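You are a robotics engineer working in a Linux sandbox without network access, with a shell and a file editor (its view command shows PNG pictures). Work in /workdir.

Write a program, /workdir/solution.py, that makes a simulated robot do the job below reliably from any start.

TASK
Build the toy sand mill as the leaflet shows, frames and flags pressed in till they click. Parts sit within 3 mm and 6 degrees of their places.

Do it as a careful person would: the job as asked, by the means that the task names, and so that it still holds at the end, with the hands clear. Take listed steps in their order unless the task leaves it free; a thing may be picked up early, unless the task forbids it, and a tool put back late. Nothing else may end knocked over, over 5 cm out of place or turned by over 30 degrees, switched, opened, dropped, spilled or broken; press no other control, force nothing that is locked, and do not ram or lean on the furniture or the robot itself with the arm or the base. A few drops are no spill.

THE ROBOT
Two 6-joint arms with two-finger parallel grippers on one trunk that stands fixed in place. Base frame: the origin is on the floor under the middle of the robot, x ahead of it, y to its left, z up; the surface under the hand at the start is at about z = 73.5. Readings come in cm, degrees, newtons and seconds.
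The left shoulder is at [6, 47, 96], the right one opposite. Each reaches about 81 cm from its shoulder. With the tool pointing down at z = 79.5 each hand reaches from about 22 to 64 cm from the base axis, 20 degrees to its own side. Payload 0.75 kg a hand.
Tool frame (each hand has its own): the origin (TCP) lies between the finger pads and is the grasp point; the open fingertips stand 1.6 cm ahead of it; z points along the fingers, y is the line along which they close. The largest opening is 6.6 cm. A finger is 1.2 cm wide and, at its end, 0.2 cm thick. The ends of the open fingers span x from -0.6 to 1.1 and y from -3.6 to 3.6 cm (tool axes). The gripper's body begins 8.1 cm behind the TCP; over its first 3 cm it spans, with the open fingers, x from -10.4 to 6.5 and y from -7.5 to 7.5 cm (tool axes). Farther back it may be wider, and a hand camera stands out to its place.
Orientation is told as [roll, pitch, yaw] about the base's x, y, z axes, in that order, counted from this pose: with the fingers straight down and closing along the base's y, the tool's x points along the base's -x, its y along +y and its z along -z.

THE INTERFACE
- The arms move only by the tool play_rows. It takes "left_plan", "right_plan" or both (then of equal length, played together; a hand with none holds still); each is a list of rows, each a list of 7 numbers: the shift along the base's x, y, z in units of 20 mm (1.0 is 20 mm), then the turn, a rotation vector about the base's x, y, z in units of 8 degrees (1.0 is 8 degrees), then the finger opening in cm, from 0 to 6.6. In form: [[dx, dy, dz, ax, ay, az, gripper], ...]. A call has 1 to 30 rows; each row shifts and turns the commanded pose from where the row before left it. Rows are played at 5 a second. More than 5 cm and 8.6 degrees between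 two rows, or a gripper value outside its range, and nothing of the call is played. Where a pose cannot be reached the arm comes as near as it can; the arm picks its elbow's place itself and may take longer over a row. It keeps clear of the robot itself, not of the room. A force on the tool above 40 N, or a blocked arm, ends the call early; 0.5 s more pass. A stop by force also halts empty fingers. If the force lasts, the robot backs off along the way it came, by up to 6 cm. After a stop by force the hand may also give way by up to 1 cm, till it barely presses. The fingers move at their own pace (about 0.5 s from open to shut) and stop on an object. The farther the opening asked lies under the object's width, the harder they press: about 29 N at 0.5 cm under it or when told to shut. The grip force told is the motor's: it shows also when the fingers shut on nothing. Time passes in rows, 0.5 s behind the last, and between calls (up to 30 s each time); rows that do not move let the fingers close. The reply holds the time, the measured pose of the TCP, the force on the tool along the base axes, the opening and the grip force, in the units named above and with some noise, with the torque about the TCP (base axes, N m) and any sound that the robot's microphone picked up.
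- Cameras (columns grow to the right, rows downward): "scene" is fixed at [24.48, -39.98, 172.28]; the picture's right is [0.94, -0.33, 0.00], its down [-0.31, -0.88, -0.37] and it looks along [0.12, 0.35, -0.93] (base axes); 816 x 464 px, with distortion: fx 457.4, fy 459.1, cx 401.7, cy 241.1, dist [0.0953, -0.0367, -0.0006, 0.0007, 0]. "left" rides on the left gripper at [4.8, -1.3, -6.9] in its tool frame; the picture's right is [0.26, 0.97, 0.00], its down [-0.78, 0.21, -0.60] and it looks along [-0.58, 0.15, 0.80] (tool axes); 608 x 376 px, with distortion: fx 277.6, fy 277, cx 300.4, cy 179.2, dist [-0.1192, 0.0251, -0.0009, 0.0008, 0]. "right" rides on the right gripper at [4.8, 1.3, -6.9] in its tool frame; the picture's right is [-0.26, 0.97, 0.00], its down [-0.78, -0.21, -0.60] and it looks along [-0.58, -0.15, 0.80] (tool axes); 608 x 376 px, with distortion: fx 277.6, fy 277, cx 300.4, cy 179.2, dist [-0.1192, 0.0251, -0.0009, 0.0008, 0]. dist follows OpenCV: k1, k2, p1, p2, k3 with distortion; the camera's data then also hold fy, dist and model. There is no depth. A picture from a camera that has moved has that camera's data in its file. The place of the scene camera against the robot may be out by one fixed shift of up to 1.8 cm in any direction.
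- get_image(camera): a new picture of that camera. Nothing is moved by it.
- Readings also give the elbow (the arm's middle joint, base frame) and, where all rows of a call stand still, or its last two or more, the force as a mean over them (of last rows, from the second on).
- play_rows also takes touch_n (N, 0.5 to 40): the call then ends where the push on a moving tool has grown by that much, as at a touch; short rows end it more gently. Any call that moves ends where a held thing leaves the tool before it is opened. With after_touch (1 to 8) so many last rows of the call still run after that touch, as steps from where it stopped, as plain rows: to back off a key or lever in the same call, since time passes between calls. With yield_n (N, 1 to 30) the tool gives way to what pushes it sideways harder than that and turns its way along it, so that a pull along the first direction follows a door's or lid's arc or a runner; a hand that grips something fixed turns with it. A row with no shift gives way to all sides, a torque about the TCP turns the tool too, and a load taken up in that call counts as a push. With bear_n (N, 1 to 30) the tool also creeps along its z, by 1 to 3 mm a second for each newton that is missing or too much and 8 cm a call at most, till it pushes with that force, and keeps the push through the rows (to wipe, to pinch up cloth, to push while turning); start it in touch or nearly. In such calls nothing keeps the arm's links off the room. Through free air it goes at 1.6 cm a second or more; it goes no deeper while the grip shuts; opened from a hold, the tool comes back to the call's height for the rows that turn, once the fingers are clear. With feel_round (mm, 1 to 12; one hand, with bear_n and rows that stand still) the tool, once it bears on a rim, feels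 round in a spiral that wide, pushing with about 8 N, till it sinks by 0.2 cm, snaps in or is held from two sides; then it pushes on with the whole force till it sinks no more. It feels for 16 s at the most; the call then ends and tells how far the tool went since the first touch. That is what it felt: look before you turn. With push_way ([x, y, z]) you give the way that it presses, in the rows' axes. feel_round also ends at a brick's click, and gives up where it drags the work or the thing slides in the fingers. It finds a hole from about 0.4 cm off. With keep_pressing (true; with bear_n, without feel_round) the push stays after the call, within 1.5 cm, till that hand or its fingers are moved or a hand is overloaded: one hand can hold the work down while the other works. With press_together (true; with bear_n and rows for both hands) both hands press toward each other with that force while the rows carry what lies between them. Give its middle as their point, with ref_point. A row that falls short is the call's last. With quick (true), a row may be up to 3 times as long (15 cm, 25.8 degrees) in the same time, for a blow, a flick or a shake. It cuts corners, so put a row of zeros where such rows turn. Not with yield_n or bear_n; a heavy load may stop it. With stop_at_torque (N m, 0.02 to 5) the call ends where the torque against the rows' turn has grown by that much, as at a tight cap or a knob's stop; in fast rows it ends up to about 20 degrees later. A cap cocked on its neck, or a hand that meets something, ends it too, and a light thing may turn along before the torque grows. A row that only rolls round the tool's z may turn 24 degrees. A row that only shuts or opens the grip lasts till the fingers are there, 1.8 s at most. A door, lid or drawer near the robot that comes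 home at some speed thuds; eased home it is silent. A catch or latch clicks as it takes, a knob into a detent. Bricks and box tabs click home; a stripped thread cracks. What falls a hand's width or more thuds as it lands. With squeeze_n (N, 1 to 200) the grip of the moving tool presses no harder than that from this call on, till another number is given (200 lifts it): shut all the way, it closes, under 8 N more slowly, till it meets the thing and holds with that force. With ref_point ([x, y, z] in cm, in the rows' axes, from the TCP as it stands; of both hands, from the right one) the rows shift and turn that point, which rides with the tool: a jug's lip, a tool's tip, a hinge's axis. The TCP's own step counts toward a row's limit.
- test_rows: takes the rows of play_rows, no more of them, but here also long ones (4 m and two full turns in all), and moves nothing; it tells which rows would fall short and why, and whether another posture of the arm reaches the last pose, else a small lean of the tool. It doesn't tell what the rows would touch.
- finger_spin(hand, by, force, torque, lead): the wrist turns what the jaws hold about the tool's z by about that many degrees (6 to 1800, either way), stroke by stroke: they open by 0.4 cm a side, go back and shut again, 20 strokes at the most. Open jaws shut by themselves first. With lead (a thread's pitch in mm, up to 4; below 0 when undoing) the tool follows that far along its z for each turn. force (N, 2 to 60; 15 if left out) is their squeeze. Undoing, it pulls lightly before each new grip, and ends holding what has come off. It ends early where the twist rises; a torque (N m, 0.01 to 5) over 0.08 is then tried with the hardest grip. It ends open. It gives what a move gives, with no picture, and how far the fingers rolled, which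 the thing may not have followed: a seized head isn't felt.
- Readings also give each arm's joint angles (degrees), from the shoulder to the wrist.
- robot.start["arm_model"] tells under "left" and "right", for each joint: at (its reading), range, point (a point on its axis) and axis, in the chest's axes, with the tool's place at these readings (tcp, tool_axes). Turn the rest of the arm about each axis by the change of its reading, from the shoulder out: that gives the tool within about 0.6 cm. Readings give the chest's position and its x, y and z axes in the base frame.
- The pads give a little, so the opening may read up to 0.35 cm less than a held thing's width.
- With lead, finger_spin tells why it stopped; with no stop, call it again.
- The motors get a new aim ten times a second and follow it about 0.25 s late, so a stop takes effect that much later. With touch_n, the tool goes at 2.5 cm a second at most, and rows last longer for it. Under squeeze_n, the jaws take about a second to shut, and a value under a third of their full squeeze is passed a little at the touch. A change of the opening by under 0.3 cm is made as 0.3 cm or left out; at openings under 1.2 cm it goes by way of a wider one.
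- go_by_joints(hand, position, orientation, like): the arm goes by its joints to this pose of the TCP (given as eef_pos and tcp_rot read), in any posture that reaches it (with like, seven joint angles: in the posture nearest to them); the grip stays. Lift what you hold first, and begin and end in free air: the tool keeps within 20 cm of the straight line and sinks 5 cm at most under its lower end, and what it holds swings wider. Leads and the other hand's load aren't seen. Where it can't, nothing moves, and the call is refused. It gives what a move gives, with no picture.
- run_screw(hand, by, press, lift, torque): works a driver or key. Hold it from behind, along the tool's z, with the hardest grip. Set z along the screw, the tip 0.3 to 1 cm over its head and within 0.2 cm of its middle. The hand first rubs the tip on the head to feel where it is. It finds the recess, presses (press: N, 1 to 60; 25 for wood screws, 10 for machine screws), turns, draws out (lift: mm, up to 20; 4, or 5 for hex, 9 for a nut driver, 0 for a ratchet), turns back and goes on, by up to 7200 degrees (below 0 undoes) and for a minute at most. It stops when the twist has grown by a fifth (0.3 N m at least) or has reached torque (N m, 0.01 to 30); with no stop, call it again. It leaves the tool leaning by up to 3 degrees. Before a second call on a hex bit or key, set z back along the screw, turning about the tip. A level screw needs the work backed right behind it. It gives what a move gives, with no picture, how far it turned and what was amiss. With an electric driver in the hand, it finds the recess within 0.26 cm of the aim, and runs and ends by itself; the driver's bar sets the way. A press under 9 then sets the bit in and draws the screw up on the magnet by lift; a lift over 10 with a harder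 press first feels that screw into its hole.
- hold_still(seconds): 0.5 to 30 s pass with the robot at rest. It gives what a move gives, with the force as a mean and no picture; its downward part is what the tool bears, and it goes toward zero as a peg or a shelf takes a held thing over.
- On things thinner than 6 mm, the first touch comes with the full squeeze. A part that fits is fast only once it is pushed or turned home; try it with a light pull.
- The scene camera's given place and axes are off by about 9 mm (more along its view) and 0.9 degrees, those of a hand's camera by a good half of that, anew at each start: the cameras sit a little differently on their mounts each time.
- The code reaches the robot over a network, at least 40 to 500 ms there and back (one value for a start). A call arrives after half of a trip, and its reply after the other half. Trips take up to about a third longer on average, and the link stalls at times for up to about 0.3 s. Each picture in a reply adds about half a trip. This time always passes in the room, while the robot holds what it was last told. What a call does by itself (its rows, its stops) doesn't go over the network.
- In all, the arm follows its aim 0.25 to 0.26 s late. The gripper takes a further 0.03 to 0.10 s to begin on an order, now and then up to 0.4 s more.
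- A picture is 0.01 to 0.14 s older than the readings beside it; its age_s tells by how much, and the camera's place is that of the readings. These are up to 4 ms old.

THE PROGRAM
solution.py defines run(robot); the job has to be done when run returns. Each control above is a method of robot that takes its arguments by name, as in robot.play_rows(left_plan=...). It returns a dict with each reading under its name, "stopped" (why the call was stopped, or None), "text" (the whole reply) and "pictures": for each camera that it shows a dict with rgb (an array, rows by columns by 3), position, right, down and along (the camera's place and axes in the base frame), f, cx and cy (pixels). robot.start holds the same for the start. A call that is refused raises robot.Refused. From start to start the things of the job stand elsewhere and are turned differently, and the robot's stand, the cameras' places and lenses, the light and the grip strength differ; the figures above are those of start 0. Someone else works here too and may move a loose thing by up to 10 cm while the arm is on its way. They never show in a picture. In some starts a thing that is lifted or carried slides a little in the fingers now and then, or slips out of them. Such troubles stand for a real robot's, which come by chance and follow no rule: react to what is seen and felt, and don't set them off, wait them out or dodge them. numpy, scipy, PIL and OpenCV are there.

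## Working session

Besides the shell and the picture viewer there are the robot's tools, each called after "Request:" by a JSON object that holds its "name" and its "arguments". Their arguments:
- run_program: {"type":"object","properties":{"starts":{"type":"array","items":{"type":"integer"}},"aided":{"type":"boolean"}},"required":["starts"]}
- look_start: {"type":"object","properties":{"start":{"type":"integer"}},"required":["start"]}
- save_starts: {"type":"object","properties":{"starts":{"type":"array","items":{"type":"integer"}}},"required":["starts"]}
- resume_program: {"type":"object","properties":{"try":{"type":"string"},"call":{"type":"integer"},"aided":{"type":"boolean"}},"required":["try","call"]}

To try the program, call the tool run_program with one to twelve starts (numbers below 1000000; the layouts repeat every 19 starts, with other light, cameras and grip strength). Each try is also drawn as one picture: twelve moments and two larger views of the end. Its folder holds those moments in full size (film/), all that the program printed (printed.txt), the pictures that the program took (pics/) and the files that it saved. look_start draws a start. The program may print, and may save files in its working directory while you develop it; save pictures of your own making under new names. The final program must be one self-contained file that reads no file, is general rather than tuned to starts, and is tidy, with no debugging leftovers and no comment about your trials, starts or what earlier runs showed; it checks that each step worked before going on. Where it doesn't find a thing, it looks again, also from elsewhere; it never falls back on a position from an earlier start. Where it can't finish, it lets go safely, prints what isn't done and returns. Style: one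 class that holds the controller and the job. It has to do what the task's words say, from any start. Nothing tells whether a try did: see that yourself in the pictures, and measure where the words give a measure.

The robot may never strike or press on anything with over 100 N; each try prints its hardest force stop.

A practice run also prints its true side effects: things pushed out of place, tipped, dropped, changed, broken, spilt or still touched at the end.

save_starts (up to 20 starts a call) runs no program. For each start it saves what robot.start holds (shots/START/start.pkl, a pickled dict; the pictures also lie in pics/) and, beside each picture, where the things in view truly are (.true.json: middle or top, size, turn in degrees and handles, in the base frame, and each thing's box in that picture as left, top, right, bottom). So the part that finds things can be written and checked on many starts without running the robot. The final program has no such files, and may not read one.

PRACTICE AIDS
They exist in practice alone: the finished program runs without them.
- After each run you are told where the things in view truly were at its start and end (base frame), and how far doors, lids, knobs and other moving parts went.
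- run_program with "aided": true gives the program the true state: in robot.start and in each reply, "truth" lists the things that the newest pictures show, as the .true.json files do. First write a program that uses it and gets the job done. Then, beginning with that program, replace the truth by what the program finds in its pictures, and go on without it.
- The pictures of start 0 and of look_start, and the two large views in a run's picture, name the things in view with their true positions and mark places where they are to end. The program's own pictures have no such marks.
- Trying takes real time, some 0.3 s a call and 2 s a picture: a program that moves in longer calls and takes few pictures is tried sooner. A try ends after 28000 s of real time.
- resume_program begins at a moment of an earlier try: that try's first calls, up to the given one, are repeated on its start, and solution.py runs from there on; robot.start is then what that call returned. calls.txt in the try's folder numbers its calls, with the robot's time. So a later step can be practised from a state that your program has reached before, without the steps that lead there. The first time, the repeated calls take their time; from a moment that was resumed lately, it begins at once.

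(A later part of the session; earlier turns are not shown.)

```bash
cd /workdir && ls runs | tail -15 && cat runs/029_start199/printed.txt && cmp solution.py tmp/final_v11.py && wc -l solution.py && wc -l runs/029_start199/calls.txt && ls runs/029_start199/pics | wc -l
```

```text
028_start125
028_start127
028_start69
029_start199
029_start200
029_start201
029_start202
029_start203
029_start204
029_start205
029_start206
029_start207
029_start208
029_start209
029_start210
Trying again: the white deck is not where it was.
Trying again: no white deck was found.
Trying again: no white deck was found.
Trying again: no white deck was found.
Trying again: no white deck was found.
Trying again: no white deck was found.
Trying again: no white deck was found.
Trying again: no white deck was found.
Stopped: the white deck did not get to its place.  Not in place: white deck, flag, flag, funnel, sieve.
Not done: a frame or a flag has popped loose again.
1975 solution.py
781 runs/029_start199/calls.txt
520
```

View /workdir/runs/029_start199/film.png

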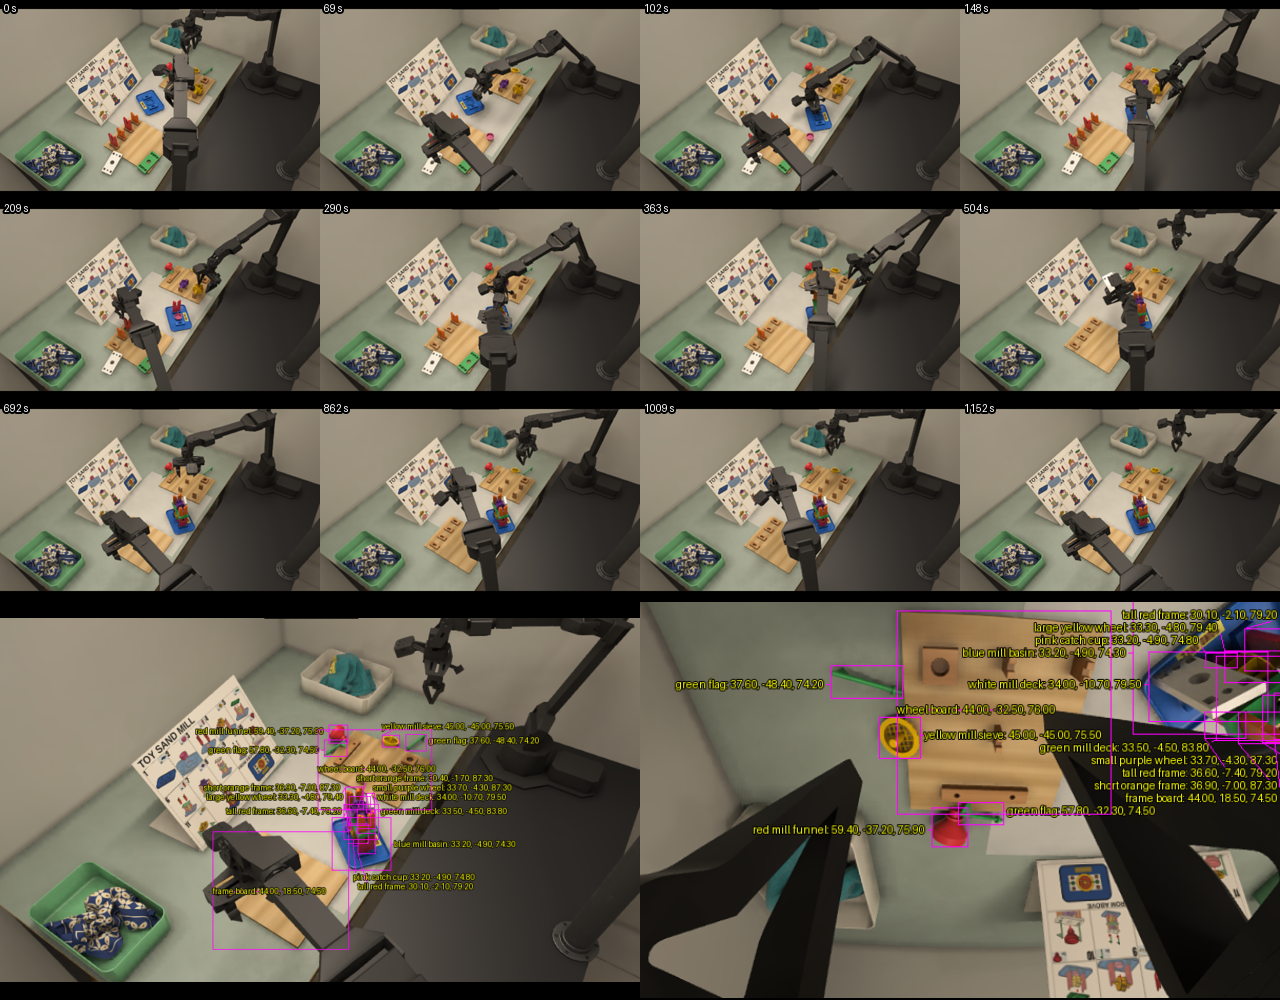

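```bash
cd /workdir && head -3 runs/029_start199/calls.txt | cut -c1-300; awk 'NR>=330 && NR<=520' runs/029_start199/calls.txt | cut -c1-150 | head -200
```

```text
1 1.5 s go_by_joints
2 2.4 s go_by_joints
3 4.0 s play_rows
330 445.9 s get_image
331 446.1 s get_image
332 448.6 s play_rows
333 449.5 s play_rows
334 450.5 s play_rows
335 450.6 s get_image
336 450.7 s get_image
337 452.8 s play_rows
338 453.7 s play_rows
339 454.7 s play_rows
340 455.7 s play_rows
341 456.7 s play_rows
342 457.6 s play_rows
343 458.6 s play_rows
344 459.6 s play_rows
345 460.6 s play_rows
346 461.5 s play_rows
347 462.5 s play_rows
348 463.5 s play_rows
349 464.4 s play_rows
350 465.4 s play_rows
351 466.4 s play_rows
352 466.5 s get_image
353 466.6 s get_image
354 468.4 s play_rows
355 469.4 s play_rows
356 470.3 s play_rows
357 471.6 s play_rows
358 474.6 s play_rows
359 474.6 s get_image
360 474.7 s get_image
361 481.5 s play_rows
362 481.5 s get_image
363 484.2 s play_rows
364 484.3 s get_image
365 486.0 s play_rows
366 487.2 s play_rows
367 488.1 s play_rows
368 489.1 s play_rows
369 490.1 s play_rows
370 491.3 s play_rows
371 493.1 s play_rows
372 493.1 s get_image
373 496.6 s play_rows
374 503.5 s play_rows
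375 505.5 s play_rows
376 506.3 s go_by_joints
377 508.8 s play_rows
378 508.9 s get_image
379 509.0 s get_image
380 511.6 s play_rows
381 512.6 s play_rows
382 513.5 s play_rows
383 513.6 s get_image
384 513.7 s get_image
385 516.3 s play_rows
386 517.7 s play_rows
387 518.8 s play_rows
388 520.0 s play_rows
389 521.2 s play_rows
390 522.4 s play_rows
391 523.5 s play_rows
392 524.7 s play_rows
393 525.9 s play_rows
394 526.6 s play_rows
395 527.8 s play_rows
396 527.9 s get_image
397 528.0 s get_image
398 530.4 s play_rows
399 531.6 s play_rows
400 532.6 s play_rows
401 532.6 s get_image
402 532.7 s get_image
403 535.5 s play_rows
404 536.5 s play_rows
405 537.4 s play_rows
406 538.4 s play_rows
407 539.4 s play_rows
408 540.4 s play_rows
409 541.4 s play_rows
410 542.6 s play_rows
411 543.7 s play_rows
412 544.7 s play_rows
413 545.9 s play_rows
414 546.6 s play_rows
415 548.0 s play_rows
416 548.1 s get_image
417 548.2 s get_image
418 551.1 s play_rows
419 552.1 s play_rows
420 553.1 s play_rows
421 553.1 s get_image
422 553.3 s get_image
423 556.2 s play_rows
424 557.4 s play_rows
425 558.6 s play_rows
426 559.7 s play_rows
427 560.9 s play_rows
428 562.1 s play_rows
429 563.3 s play_rows
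430 564.6 s play_rows
431 566.0 s play_rows
432 567.2 s play_rows
433 568.6 s play_rows
434 568.7 s get_image
435 568.8 s get_image
436 572.1 s play_rows
437 573.5 s play_rows
438 574.9 s play_rows
439 574.9 s get_image
440 575.0 s get_image
441 578.6 s play_rows
442 580.2 s play_rows
443 581.8 s play_rows
444 583.4 s play_rows
445 585.0 s play_rows
446 586.5 s play_rows
447 588.1 s play_rows
448 589.9 s play_rows
449 591.7 s play_rows
450 593.4 s play_rows
451 595.0 s play_rows
452 595.1 s get_image
453 595.2 s get_image
454 598.3 s play_rows
455 600.0 s play_rows
456 601.4 s play_rows
457 601.5 s get_image
458 601.6 s get_image
459 604.9 s play_rows
460 606.5 s play_rows
461 608.1 s play_rows
462 609.6 s play_rows
463 611.2 s play_rows
464 612.8 s play_rows
465 614.4 s play_rows
466 616.2 s play_rows
467 618.1 s play_rows
468 619.9 s play_rows
469 621.7 s play_rows
470 621.8 s get_image
471 621.9 s get_image
472 624.4 s play_rows
473 625.8 s play_rows
474 626.8 s play_rows
475 626.8 s get_image
476 626.9 s get_image
477 630.0 s play_rows
478 631.6 s play_rows
479 633.2 s play_rows
480 634.8 s play_rows
481 636.1 s play_rows
482 637.7 s play_rows
483 639.3 s play_rows
484 640.8 s play_rows
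485 642.6 s play_rows
486 644.0 s play_rows
487 645.6 s play_rows
488 645.6 s get_image
489 645.8 s get_image
490 648.8 s play_rows
491 649.8 s play_rows
492 650.8 s play_rows
493 650.9 s get_image
494 651.0 s get_image
495 653.4 s play_rows
496 654.3 s play_rows
497 655.3 s play_rows
498 656.3 s play_rows
499 657.3 s play_rows
500 658.2 s play_rows
501 659.2 s play_rows
502 660.2 s play_rows
503 661.2 s play_rows
504 662.1 s play_rows
505 662.2 s get_image
506 662.3 s get_image
507 665.4 s play_rows
508 666.5 s play_rows
509 667.7 s play_rows
510 668.9 s play_rows
511 670.1 s play_rows
512 671.3 s play_rows
513 674.3 s play_rows
514 674.4 s get_image
515 674.5 s get_image
516 679.5 s play_rows
517 679.5 s get_image
518 682.7 s play_rows
519 683.5 s go_by_joints
520 683.6 s get_image
```

```bash
cd /workdir && cat src/g_robot.py
```

```text
# --------------------------------------------------------------------------------- controller

ROW = np.array([2.0, 2, 2, 8, 8, 8])                        # One unit of each number of a row.
SPRING = np.array([200.0, 246, 170, 90, 90, 60])            # Each joint's stiffness in N m per radian.
SIGHT = {hand: unit(np.array([-0.45, -0.12 * side, 0.885])) for hand, side in SIDE.items()}   # Between the fingers.

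# Where the left hand looks to see its half of the table, and how it is turned: x, y, yaw, tilt.
SURVEY = (43, 22, 0, -5), (47, -2, -60, 8), (42, 20, -100, -5), (38, 38, -10, -10), (55, 27, 0, 0), (42, 30, 70, 0)
MIDDLE = -4.0       # The y of the line between the two halves.
SLACK, LEAST_SLACK = 1.2, 0.7       # How much wider than a part the fingers open.
HANDS_APART = 4.5   # The room that the two hands leave between them.
HOVER = 0.08        # How high over its seat a part is centred.
PLAY = 0.12         # How far a part can be shifted on what it sits on.
# How far beside its place a part is aimed, try after try, and which way, counted from that to the shoulder.
AIMS = (0.08, -35), (0.14, -20), (0.05, -35), (0.16, -80), (0.13, 45), (0.2, 0), (0.1, 180)
TRIES = 9           # How often a part is taken up at most.


class MillBuilder:
    """Drives the two arms and builds the mill with them."""

    def __init__(self, robot):
        self.robot, self.mishaps = robot, (RuntimeError, ValueError, cv2.error, robot.Refused)
        self.arms = {hand: self.new_arm(hand) for hand in SIDE}
        self.things, self.basin, self.boards = [], None, []
        self.snaps = self.pops = 0      # How often a part was heard to snap in, and to pop out again.
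        self.bad_poses = []     # Where the hands were when something went wrong with the part in work.
        self.take_in(robot.start)

    # ------------------------------------------------------------------------------ readings

    @staticmethod
    def told_tool(reply, hand):
        rotation = Rotation.from_euler("xyz", reply[hand + "_tcp_rot"], degrees=True).as_matrix()
        return pose(reply[hand + "_eef_pos"], rotation @ DOWN)

    @staticmethod
    def told_camera(picture):
        axes = np.array([picture["right"], picture["down"], picture["along"]]).T
        return pose(picture["position"], Rotation.from_matrix(axes).as_matrix())

    def new_arm(self, hand):
        """An arm's state.  `bias` is what its true joint angles have more than the readings."""
        tool, picture = self.told_tool(self.robot.start, hand), self.robot.start["pictures"][hand]
        mount = inv(tool) @ self.told_camera(picture)
        return SimpleNamespace(
            hand=hand, command=tool, opening=WIDEST, bias=np.zeros(6),
            told_mount=mount, mount=mount, white=white_of(picture["rgb"]))

    def set_joints(self, arm, told):
        arm.q = inverse(arm.hand, told) + arm.bias
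        arm.pose = forward(arm.hand, arm.q)

    def take_in(self, reply):
        self.reply = reply
        heard = " ".join(line for line in reply["text"].split("\n") if line.startswith("heard"))
        self.snaps += heard.count("snap") + heard.count("click")
        self.pops += heard.count("pop")
        for hand, arm in self.arms.items():
            self.set_joints(arm, self.told_tool(reply, hand))
            arm.width = reply[hand + "_width"]

    def look(self, arm, picture=None):
        """A view from this arm's camera."""
        picture = picture or self.robot.get_image(camera=arm.hand)["pictures"][arm.hand]
        self.set_joints(arm, self.told_camera(picture) @ inv(arm.told_mount))
        view = make_view(picture, arm.white, arm.pose @ arm.mount)
        view.arm, view.readings = arm, arm.q - arm.bias
        add_hands(view, arm.hand, {hand: each.pose for hand, each in self.arms.items()},
                  {hand: each.width for hand, each in self.arms.items()})
        return view

    # -------------------------------------------------------------------------------- motion

    @staticmethod
    def command_for(arm, q, way=0.0):
        """The pose to ask for so that the joints, which move the given way, end at these angles."""
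        return forward(arm.hand, np.clip(q - arm.bias - lag(q - arm.bias, way), *JOINT_RANGE))

    def play(self, arm, commands):
        """Plays a list of commanded poses, one a row."""
        rows = []
        for command in commands:
            step = offset(arm.command, command)
            count = int(max(norm(step[:3]) / 4.9, norm(step[3:]) / 8.5)) + 1
            rows += [[*(step / count / ROW).tolist(), float(arm.opening)]] * count
            arm.command = command
        for first in range(0, len(rows), 30):
            self.take_in(self.robot.play_rows(**{arm.hand + "_plan": rows[first:first + 30]}))
            why = self.reply["stopped"] or "out of reach" in self.reply["text"] and "out of reach"
            if why:
                self.reset_command(arm)
                raise RuntimeError(f"the {arm.hand} arm stopped short: {why}")

    def reset_command(self, arm):
        """Commands an arm to stay where it is, so that its command is known again."""
        arm.command = self.command_for(arm, arm.q)
        angles = Rotation.from_matrix(arm.command[:3, :3] @ DOWN).as_euler("xyz", degrees=True)
        with suppress(self.robot.Refused):
            self.take_in(self.robot.go_by_joints(
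                hand=arm.hand, position=arm.command[:3, 3].tolist(), orientation=angles.tolist(),
                like=self.reply[arm.hand + "_joint angles"]))

    def glide(self, arm, stops, step, rest=0):
        """Moves the joints through these stops, `step` cm a row, and lets them rest for some rows."""
        path = joint_path(arm.hand, [arm.q, *stops], step)
        commands = [self.command_for(arm, b, b - a) for a, b in zip([arm.q] * 2 + path, path)]
        self.play(arm, commands + commands[-1:] * rest)

    def set_fingers(self, arm, opening):
        arm.opening = min(opening, WIDEST)
        self.play(arm, [arm.command] * 2)

    # ---------------------------------------------------------------------- finding things

    def fit_mount(self, arm, picture):
        """Finds where the camera truly sits on the hand, from the outlines of the fingers."""
        view = self.look(arm, picture)
        view.pose, view.unsure, view.screens = arm.mount, 0 * view.unsure, []
        fingers = SimpleNamespace(mesh=finger_mesh(arm.width, (3.4, 0)), colour="black", core=None)
        loosen(view, 0.5, 0.4)
        fit([view], [thing(fingers, pose())], (30, 20, 12, 7, 5, 3, 2, 2))
        arm.mount = view.pose

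    @staticmethod
    def aimed(arm, point, yaw, tilt, distance):
        """The tool pose from which the camera sees a point between the fingers."""
        return pose(point, attitude(yaw, tilt)) @ pose(-arm.mount[:3, 3] - distance * SIGHT[arm.hand])

    def survey_poses(self, arm):
        side = SIDE[arm.hand]
        return [self.aimed(arm, (x, MIDDLE - side * (y - MIDDLE), TABLE), -side * yaw, tilt, 39)
                for x, y, yaw, tilt in SURVEY]

    def calibrate(self, views):
        """Finds the errors of the joints' readings, from the boards and the basin, which lie still and level."""
        (near, right), (far, left) = TABLE_TOP
        regions = {"basin": TABLE_TOP, "frame board": ((near, MIDDLE), (far, left)),
                   "wheel board": ((near, right), (far, MIDDLE))}
        finds = [(view, search([view], KINDS[name], [], region)) for view in views for name, region in regions.items()]
        finds = [(view, find) for view, find in finds if find and find.merit > 0.3]
        if {find.kind.name for _, find in finds} != set(regions):
            raise RuntimeError("the basin and the two boards were not all found")
        sightings = [(view, list(regions).index(find.kind.name), inv(view.pose) @ find.pose,
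                      np.linalg.cholesky(np.linalg.inv(4 * find.spread + np.diag([0.02] * 3 + [0.09] * 3))).T)
                     for view, find in finds]

        def unpack(numbers):
            return (dict(zip(SIDE, numbers[:12].reshape(2, 6))),
                    [pose((x, y, TABLE), turn(yaw * Z)) for x, y, yaw in numbers[12:].reshape(3, 3)])

        def errors(numbers):
            biases, places = unpack(numbers)
            result = [numbers[:12] / 2.5]
            for view, index, relative, weight in sightings:
                seen = forward(view.arm.hand, view.readings + biases[view.arm.hand]) @ view.arm.mount @ relative
                result.append(weight @ offset(nearest_twin(KINDS["basin"], seen, places[index]), places[index]))
            return np.concatenate(result)

        best = [max((find for _, find in finds if find.kind.name == name), key=lambda find: find.merit)
                for name in regions]
        numbers = np.r_[np.zeros(12), np.ravel([(*find.pose[:2, 3], heading(find.pose[:, 0])) for find in best])]
        for loss in ("soft_l1", "cauchy"):
            numbers = least_squares(errors, numbers, loss=loss, f_scale=2.0, max_nfev=25).x
        biases, places = unpack(numbers)
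        for hand, arm in self.arms.items():
            arm.bias = biases[hand]
        for view in views:
            view.pose = forward(view.arm.hand, view.readings + view.arm.bias) @ view.arm.mount
        self.things = [thing(KINDS[name], place) for name, place in zip(regions, places)]
        self.basin, *self.boards = self.things
        self.take_in(self.reply)

    def survey(self):
        """Looks the table over with both hands and finds every part."""
        views = []
        for hand, arm in self.arms.items():
            self.fit_mount(arm, self.robot.start["pictures"][hand])
            views.append(self.look(arm, self.robot.start["pictures"][hand]))
            self.reset_command(arm)
        for hand, arm in self.arms.items():
            self.park(self.arms[OTHER[hand]])
            for tool in self.survey_poses(arm):
                self.travel(arm, tool)
                views.append(self.look(arm))
        self.calibrate(views)
        self.read_label(views)
        for name, _, _ in LEAFLET:
            for _ in range(1 + KINDS[name].clicks):
                part = search(views[2:], KINDS[name], self.things)
                if convincing(part):
                    self.things.append(part)

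    def read_label(self, views):
        """Turns the basin's axes so that its label, which is not blue, is at -y."""
        strip = np.linspace((-2.5, -4.2, 0.4), (2.5, -4.2, 0.4), 12)
        yellow = np.zeros(2)
        for view in views:
            pixels = pixels_of(view, apply(self.basin.pose, [strip, strip * (1, -1, 1)]))
            colours = sample(view.image, pixels)
            yellow += (in_picture(view, pixels) & (colours[..., 0] - colours[..., 2] > 0.12)).sum(1)
        if yellow[1] > yellow[0]:
            self.basin.pose = self.basin.pose @ self.basin.kind.twins[1]

    def others(self, part):
        return [each for each in self.things if each is not part]

    def group(self, base):
        """A base and all that is set into it."""
        return [each for each in self.things if base is each or base is each.base]

    def vantage(self, arm, point, yaw, distance):
        """A free pose from which the hand sees a point from above, turned about as asked, or None."""
        tree, options = self.obstacles(), []
        for more, tilt, farther in product(range(-180, 180, 15), (-10, 0, 12, 25), (0, 2, 4, 9, 15)):
            tool = self.aimed(arm, point, yaw + more, tilt, distance + farther)
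            q = posture(arm.hand, tool)
            if q is not None and tool[2, 3] > TABLE + 12.5:
                options.append((strain(q) + abs(more) / 40 + abs(tilt) / 15 + farther / 4, q, tool))
        options.sort(key=lambda option: option[0])
        return next((tool for _, q, tool in options if self.room(arm_balls(arm.hand, q, WIDEST), tree) > 2), None)

    def find(self, its_kind, near=None, known=None):
        """Looks for a part that is none of the known things: around a point first, then all over the table."""
        arms = [arm for arm in self.arms.values() if not self.load_of(arm)]
        stops = [(arm, tool) for arm in arms for tool in self.survey_poses(arm)]
        if near is not None:
            arms.sort(key=lambda arm: norm(near - SHOULDER[arm.hand]))
            point = np.r_[near[:2], TABLE + 1]
            stops[:0] = [(arm, self.vantage(arm, point, heading(point - SHOULDER[arm.hand]) + more, 34))
                         for arm in arms for more in (0, 70, -70)]
        views, tree = [], self.obstacles()
        for arm, tool in stops:
            if tool is None or self.room(arm_balls(arm.hand, inverse(arm.hand, tool), WIDEST), tree) < 1:
                continue
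            arm.opening = WIDEST
            self.travel(arm, tool)
            views = views[-2:] + [self.look(arm)]
            part = search(views, its_kind, known or self.things) if len(views) > 1 else None
            if convincing(part):
                return part
        raise RuntimeError(f"no {its_kind.name} was found")

    def find_again(self, part):
        """Looks for a part, or for the basin with all that is in it, that is not where it was."""
        known = [each for each in self.others(part) if each.base is not part]
        found = self.find(part.kind, middle_of(part), known)
        part.pose, part.base, part.lost = nearest_twin(part.kind, found.pose, place_of(part)), None, False
        if part is not self.basin:
            arm = min(self.arms.values(), key=lambda each: norm(middle_of(part) - SHOULDER[each.hand]))
            yaw = heading(middle_of(part) - SHOULDER[arm.hand]) + (0, 60, -60)[len(self.bad_poses) % 3]
            vantage = self.vantage(arm, middle_of(part), yaw, 19)
            if vantage is not None:
                self.spot(arm, part, vantage)

    @staticmethod
    def lose(part, why):
        attach(part, None)
        part.lost = True
        raise RuntimeError(f"the {part.kind.name} {why}")

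    # ------------------------------------------------------------------------ keeping clear

    def load_of(self, arm):
        return next((part for part in self.things if part.base is arm), None)

    def middle(self):
        return np.mean([board.pose[:3, 3] for board in self.boards], 0)

    def near_edge(self):
        """The x from which on there is surely table under a part."""
        return self.middle()[0] - BOARD_HALF[0] + 1.5

    def obstacles(self, without=None, extra=()):
        """Points of all that stands on the table and on the boards, ready to be asked for the nearest."""
        standing = [each for each in self.others(without) if not (each.base and each.base.hand)]
        points = np.vstack([0 * Z] + [apply(place_of(each), each.kind.cloud) for each in (*standing, *extra)])
        heights = points[:, 2] - floor_under(self.boards, points)
        return cKDTree(points[np.abs(heights + 0.4) > 0.65], balanced_tree=False)

    def room(self, balls, tree):
< truncated lines 282-548 >
...= nearest_twin(part.kind, part.pose, planned @ inv(hold.tool)) @ hold.tool
        tips, closing = tool @ pose(FINGERTIP * Z), tool[:3, 1]
        if planned[2, 2] > -0.75 or not hold.final:
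            tips[:3, :3] = turn((heading(closing) - heading(planned[:, 1])) * Z) @ planned[:3, :3]
        elif abs(closing[2]) < 0.35:
            tips = moved(tips, vector=swing(closing, closing * (1, 1, 0)))
        return tips @ pose(-FINGERTIP * Z)

    def opening_for(self, arm, q, part):
        """How far the fingers open around a part at these joint angles: less where there is little room."""
        wide, narrow = np.clip(arm.hold.width + np.array([SLACK, LEAST_SLACK]), (2.2, 0), WIDEST)
        rooms = [self.room(arm_balls(arm.hand, q, width), self.obstacles(part)) for width in (wide, narrow)]
        return wide if rooms[0] > min(0.1, rooms[1] - 0.1) else narrow

    def pick(self, part, goal):
        """Takes a part up.  Returns the arm and the site that the grip was chosen for."""
        in_mill = part.base is self.basin
        attach(part, None)
        arm, tool, site, view = self.come_near(part, goal)
        hold, tip = arm.hold, FINGERTIP * Z
        arm.opening = min(hold.width + 3, WIDEST)
        self.travel(arm, raised(arm.hand, self.grasp(part, hold, tool) @ pose(-2.2 * Z), 2.6))
        refine(part, [view, self.look(arm)], self.others(part))
        if part.last_score < 0.28:
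            self.lose(part, "is no longer where it was")
        tool = self.grasp(part, hold, tool)
        if overstretched(inverse(arm.hand, tool)):
            raise RuntimeError(f"the {part.kind.name} is too far off for this grip")
        arm.opening = self.opening_for(arm, inverse(arm.hand, tool), part)
        up, top = unit(Z - tool[2, 1] * tool[:3, 1]), 3.4 if part.kind.name.endswith("frame") else 2.2
        self.settle(arm, raised(arm.hand, moved(tool, top * (up - Z)), top), tip, 0.25)
        for height in (1.3, 0.6, 0, 0):
            error = self.nudge(arm, moved(tool, height * up), tip)
            if error[2] < -0.7:
                self.lift(arm, 2.5 * Z)
                self.lose(part, "is in the way of the fingers")
            if not height and norm(error[:3]) < 0.13:
                break
        if error[2] < -0.15:
            self.play(arm, [self.command_for(arm, arm.q)])
        self.set_fingers(arm, arm.hold.width + 0.3)
        arm.opening = 0.0
        self.play(arm, [self.command_for(arm, arm.q)] * 3)
        if not self.holding(arm):
            self.lose(part, "was not caught by the fingers")
        attach(part, arm)
        self.square_up(arm)
        if not in_mill:
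            part.origin = place_of(part)
        axis = place_of(part)[:3, 2]
        up = axis if axis[2] > 0.98 and part.kind.axis is not X else Z
        self.lift(arm, (part.kind.entry + (0.3 if in_mill else 1.5)) * up)
        if not self.holding(arm):
            self.lose(part, "slipped out of the fingers")
        fit_held(part, self.look(arm))
        return arm, site

    def square_up(self, arm):
        part = self.load_of(arm)
        if part and arm.hold.width == PENNANT:
            part.pose = squared(part.pose, Y)

    @staticmethod
    def holding(arm):
        return arm.opening == 0 and abs(arm.width - arm.hold.width) < 0.42 and arm.width > 0.02

    # ------------------------------------------------------------------------------- placing

    def post_helper(self, worker, part, tools):
        """Takes the other hand to where it sees the work from the side.  Returns it, or None if it has no room."""
        helper, tree, options = self.arms[OTHER[worker.hand]], self.obstacles(), []
        joints = [worker.q] + [inverse(worker.hand, tool) for tool in (*tools, moved(tools[0], 4.5 * Z))]
        busy = np.vstack([arm_balls(worker.hand, q, worker.width) for q in joints])
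        place = tools[0] @ part.pose
        own = heading(place[:3, 3] - (tools[0] @ worker.mount)[:3, 3])
        for yaw, tilt, distance in product(range(0, 360, 15), (20, 30, 40), (21, 25, 29, 34)):
            tool = self.aimed(helper, place[:3, 3], yaw, tilt, distance)
            q = posture(helper.hand, tool)
            if q is not None:
                cost = strain(q) + 2 * np.cos(np.radians(yaw - own)) ** 2 + distance / 5 - tilt / 20
                options.append((cost + norm(q - helper.q) / 150, q, tool))
        helper.opening = WIDEST
        for _, q, tool in sorted(options, key=lambda option: option[0]):
            balls = arm_balls(helper.hand, q, WIDEST)
            if gap_between(balls, busy) > HANDS_APART and self.room(balls, tree) > 2 and self.route(helper, tool)[1]:
                with suppress(RuntimeError):
                    self.travel(helper, tool)
                return helper
        return None

    def sight(self, arm, helper, part, base):
        """Fits a part, and the base with all that is in it, to a view from each hand."""
        views = [self.look(each) for each in (helper, arm) if each]
        fit_site(views, base, [each for each in self.group(base) if each is not part], part)
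        if part.base is arm and part.score < 0.45:
            fit_held(part, views[-1])
        self.square_up(arm)
        if base is self.basin and max(base.score, views[-1].score) < 0.3:
            self.lose(base, "is not where it was")

    def place(self, arm, part, site):
        """Sets the held part into a site, presses it home, lets go and looks whether it sits."""
        its_kind, base, way = part.kind, site.base, self.way_in(part, site, arm.hand)
        grip_now = SimpleNamespace(tool=inv(part.pose), width=arm.hold.width, cost=0.0)
        found = self.holds(part, self.site_pose(site), {arm.hand: way[:-1]}, LEAST_SLACK, [grip_now], -0.7)
        if not found:
            raise RuntimeError(f"the {its_kind.name} sits in the fingers so that it cannot be put in")
        wanted = found[arm.hand, id(grip_now)].tool @ part.pose

        def tool_at(shift):
            return moved(nearest_twin(its_kind, self.site_pose(site), wanted), shift) @ inv(part.pose)

        click = its_kind.clicks and base is self.basin
        if norm(offset(place_of(part), wanted)[:2]) < 1.2:
            way = way[[-1, -1]]
        self.travel(arm, tool_at(way[0]))
        helper = base and self.post_helper(arm, part, [tool_at(0 * Z), tool_at(way[1])])
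        back = unit((SHOULDER[arm.hand] - wanted[:3, 3]) * (1, 1, 0))
        for aside in (size * turn(by * Z) @ back for size, by in AIMS):
            for shift in way[1:]:
                if base:
                    self.sight(arm, helper, part, base)
                self.settle(arm, tool_at(shift + aside), foot_of(part), 0.3, 3 if norm(shift[:2]) > 1 else 1)
            home = tool_at(aside)
            if self.lower(arm, part, home) and (not click or self.press(arm, part, home)) or not base:
                break
            self.lift(arm, (tool_at(way[-1])[2, 3] - arm.pose[2, 3]) * Z)
            self.nudge(arm, tool_at(way[1]), 0 * Z)
        else:
            raise RuntimeError(f"the {its_kind.name} does not go in")
        if base is self.basin and not click:
            self.sight(arm, helper, part, base)
            inward = ((base.pose @ site.pose)[:3, 3] - self.site_pose(site)[:3, 3]) * (1, 1, 0)
            self.settle(arm, tool_at(min(norm(inward), PLAY) * unit(inward) + HOVER * Z), foot_of(part), 0.06, 5)
        attach(part, base)
        self.set_fingers(arm, self.opening_for(arm, arm.q, part))
        self.draw_back(arm)
        if click:
            part.pose = nearest_twin(its_kind, site.pose, part.pose)
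        if base:
            self.sight(arm, helper, part, base)

    def lower(self, arm, part, home):
        """Lowers the held part till the tool is all but home.  Says whether nothing was in the way.

        A step that falls short is tried again a little harder, since it may only be the joints that stick.
        """
        top, foot = part.kind.entry + 0.3, foot_of(part)
        self.settle(arm, moved(home, top * Z), foot, 0.075, 6)
        for level in np.linspace(top, HOVER, int(top / 0.5) + 2)[1:]:
            error = self.nudge(arm, moved(home, level * Z), foot)[:3]
            beyond = np.clip(0.7 * error, -0.25, 0.25)
            if error[2] < -0.38 and self.nudge(arm, moved(home, level * Z + beyond), foot)[2] < beyond[2] - 0.38:
                return False
        return True

    def press(self, arm, part, home):
        """Presses the held part down, harder and harder, till it clicks and all under it is fast.

        Says whether it clicked.  Where the mill gives way to one side, the push leans back to the other.
        """
        snaps, point, side = self.snaps, apply(arm.pose, foot_of(part)), 0 * Z
        q = inverse(arm.hand, moved(arm.pose, min(apply(home, foot_of(part))[2] - point[2], 0) * Z))
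        self.push(arm, q, point, -4 * Z)
        start = apply(arm.pose, foot_of(part))
        for force in range(7, 20, 2):
            if self.snaps == snaps or self.missing_clicks() >= 0:
                self.push(arm, q, point, side - force * Z)
                side = np.clip(side - 15 * (apply(arm.pose, foot_of(part)) - start), -3, 3) * (1, 1, 0)
        self.push(arm, arm.q, point, 0 * Z)
        return self.snaps > snaps

    def missing_clicks(self):
        """How many of the frames and flags in the mill are not fast, by what was heard."""
        return sum(each.kind.clicks and each.seat is not None for each in self.things) - self.snaps + self.pops

    def draw_back(self, arm):
        """Takes the open fingers off the work, the way that has the most room."""
        tree, its_balls = self.obstacles(), self.other_arm(arm)

        def room_along(way):
            joints = [inverse(arm.hand, moved(arm.pose, way * distance)) for distance in (1, 2, 3, 4.5)]
            balls = [arm_balls(arm.hand, q, arm.width) for q in joints]
            rooms = [min(self.room(each, tree), gap_between(each, its_balls) / 8, 0.5) for each in balls]
            return sum(rooms) - 9 * sum(map(overstretched, joints))

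        self.lift(arm, 4.5 * max((-arm.pose[:3, 2], Z, unit(Z - arm.pose[:3, 2])), key=room_along))

    # ------------------------------------------------------------------------------- the job

    def free_hands(self):
        """After a mishap: a part that is still held goes back where it came from, and shut fingers open."""
        for arm in self.arms.values():
            part = self.load_of(arm)
            if part and self.holding(arm):
                with suppress(RuntimeError):
                    self.place(arm, part, self.site(part.origin))
            if part and self.holding(arm):
                tool = part.origin @ inv(part.pose)
                self.travel(arm, raised(arm.hand, tool, part.kind.entry + 1.5))
                self.lift(arm, offset(arm.pose, tool)[:3] + 0.4 * Z)
            if arm.opening == 0:
                if part:
                    attach(part, None)
                    part.lost = True
                self.set_fingers(arm, max(arm.width, arm.hold.width) + SLACK)
                self.draw_back(arm)

    def bring(self, part, goal):
        """Gets a part into a site, by way of stopovers if it has to, and anew after a mishap."""
        self.bad_poses = []
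        for count in range(TRIES):
            try:
                self.free_hands()
                for each in (self.basin, part):
                    if each.lost:
                        self.find_again(each)
                arm, site = self.pick(part, goal)
                self.place(arm, part, site)
                if site is goal and self.sits(part, goal, 0.24 + 0.04 * count):
                    return
            except self.mishaps as mishap:
                self.bad_poses += [arm.pose for arm in self.arms.values()]
                self.report(mishap)
        raise RuntimeError(f"the {part.kind.name} did not get to its place")

    def sits(self, part, site, limit):
        """Whether a part that was let go in the mill is seen in its place.  A wheel has more play, along its axle."""
        if site.base is not self.basin or part.kind.clicks:
            return True
        shift, rotation = misfit(part.kind, part.pose, site.pose)
        return shift < limit + 0.1 * (part.kind.axis is X) and rotation < 5

    @staticmethod
    def report(mishap):
        print(f"Trying again: {mishap}.")

    def set_basin(self):
        """Step 1: stands the basin on a free spot between the boards, where both hands reach it."""
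        tree, rim = self.obstacles(self.basin), thinned(self.basin.kind.cloud, 1.0)
        nearest = max(35, self.near_edge())

        def merit(place):
            points, (x, y) = apply(place, rim), place[:2, 3]
            room = min(tree.query(points)[0].min(), *(off_board(board, points).min() for board in self.boards))
            return 3 * min(room, 1.3) + min(room, 2.5) - 0.2 * abs(y - MIDDLE) - 0.3 * x

        places = [pose((nearest + x, MIDDLE + y, TABLE), turn(-45 * Z))
                  for x in range(8) for y in np.arange(-12, 12, 0.5)]
        self.bring(self.basin, self.site(max(places, key=merit)))

    def steps(self):
        """The leaflet's further steps, as a kind, a place in the basin and what it sits on."""
        away = np.sign(self.basin.pose[:3, 0] @ (self.basin.pose[:3, 3] - SHOULDER["left"]))
        for name, height, support in LEAFLET:
            first = SPAN * (1 if name == "flag" else away)
            for x in (first, -first) if KINDS[name].clicks else (0,):
                yield KINDS[name], pose((x, 0, height)), support

    def do_step(self, its_kind, seat, support):
        if not any(each.kind is its_kind and each.seat is None for each in self.things):
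            self.things.append(self.find(its_kind))
        part = next(each for each in self.things if each.kind is its_kind and each.seat is None)
        supports = [each for each in self.things if each.kind.name == support and each.seat is not None]
        self.bring(part, self.site(seat, self.basin, supports))
        part.seat, part.pose = seat, nearest_twin(its_kind, part.pose, seat)

    def build(self):
        """Does the job and ends with the hands clear.  If a step fails for good, it says what is left."""
        left = ["basin"] + [name for name, _, _ in LEAFLET for _ in range(1 + KINDS[name].clicks)]
        try:
            self.survey()
            self.set_basin()
            left.pop(0)
            for step in self.steps():
                self.do_step(*step)
                left.pop(0)
        except self.mishaps as why:
            print(f"Stopped: {why}.  Not in place: {', '.join(left)}.")
        if self.missing_clicks() > 0:
            print("Not done: a frame or a flag has popped loose again.")
        with suppress(*self.mishaps):
            self.free_hands()
        for arm in self.arms.values():
            with suppress(*self.mishaps):
                self.park(arm)


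def run(robot):
    MillBuilder(robot).build()
```

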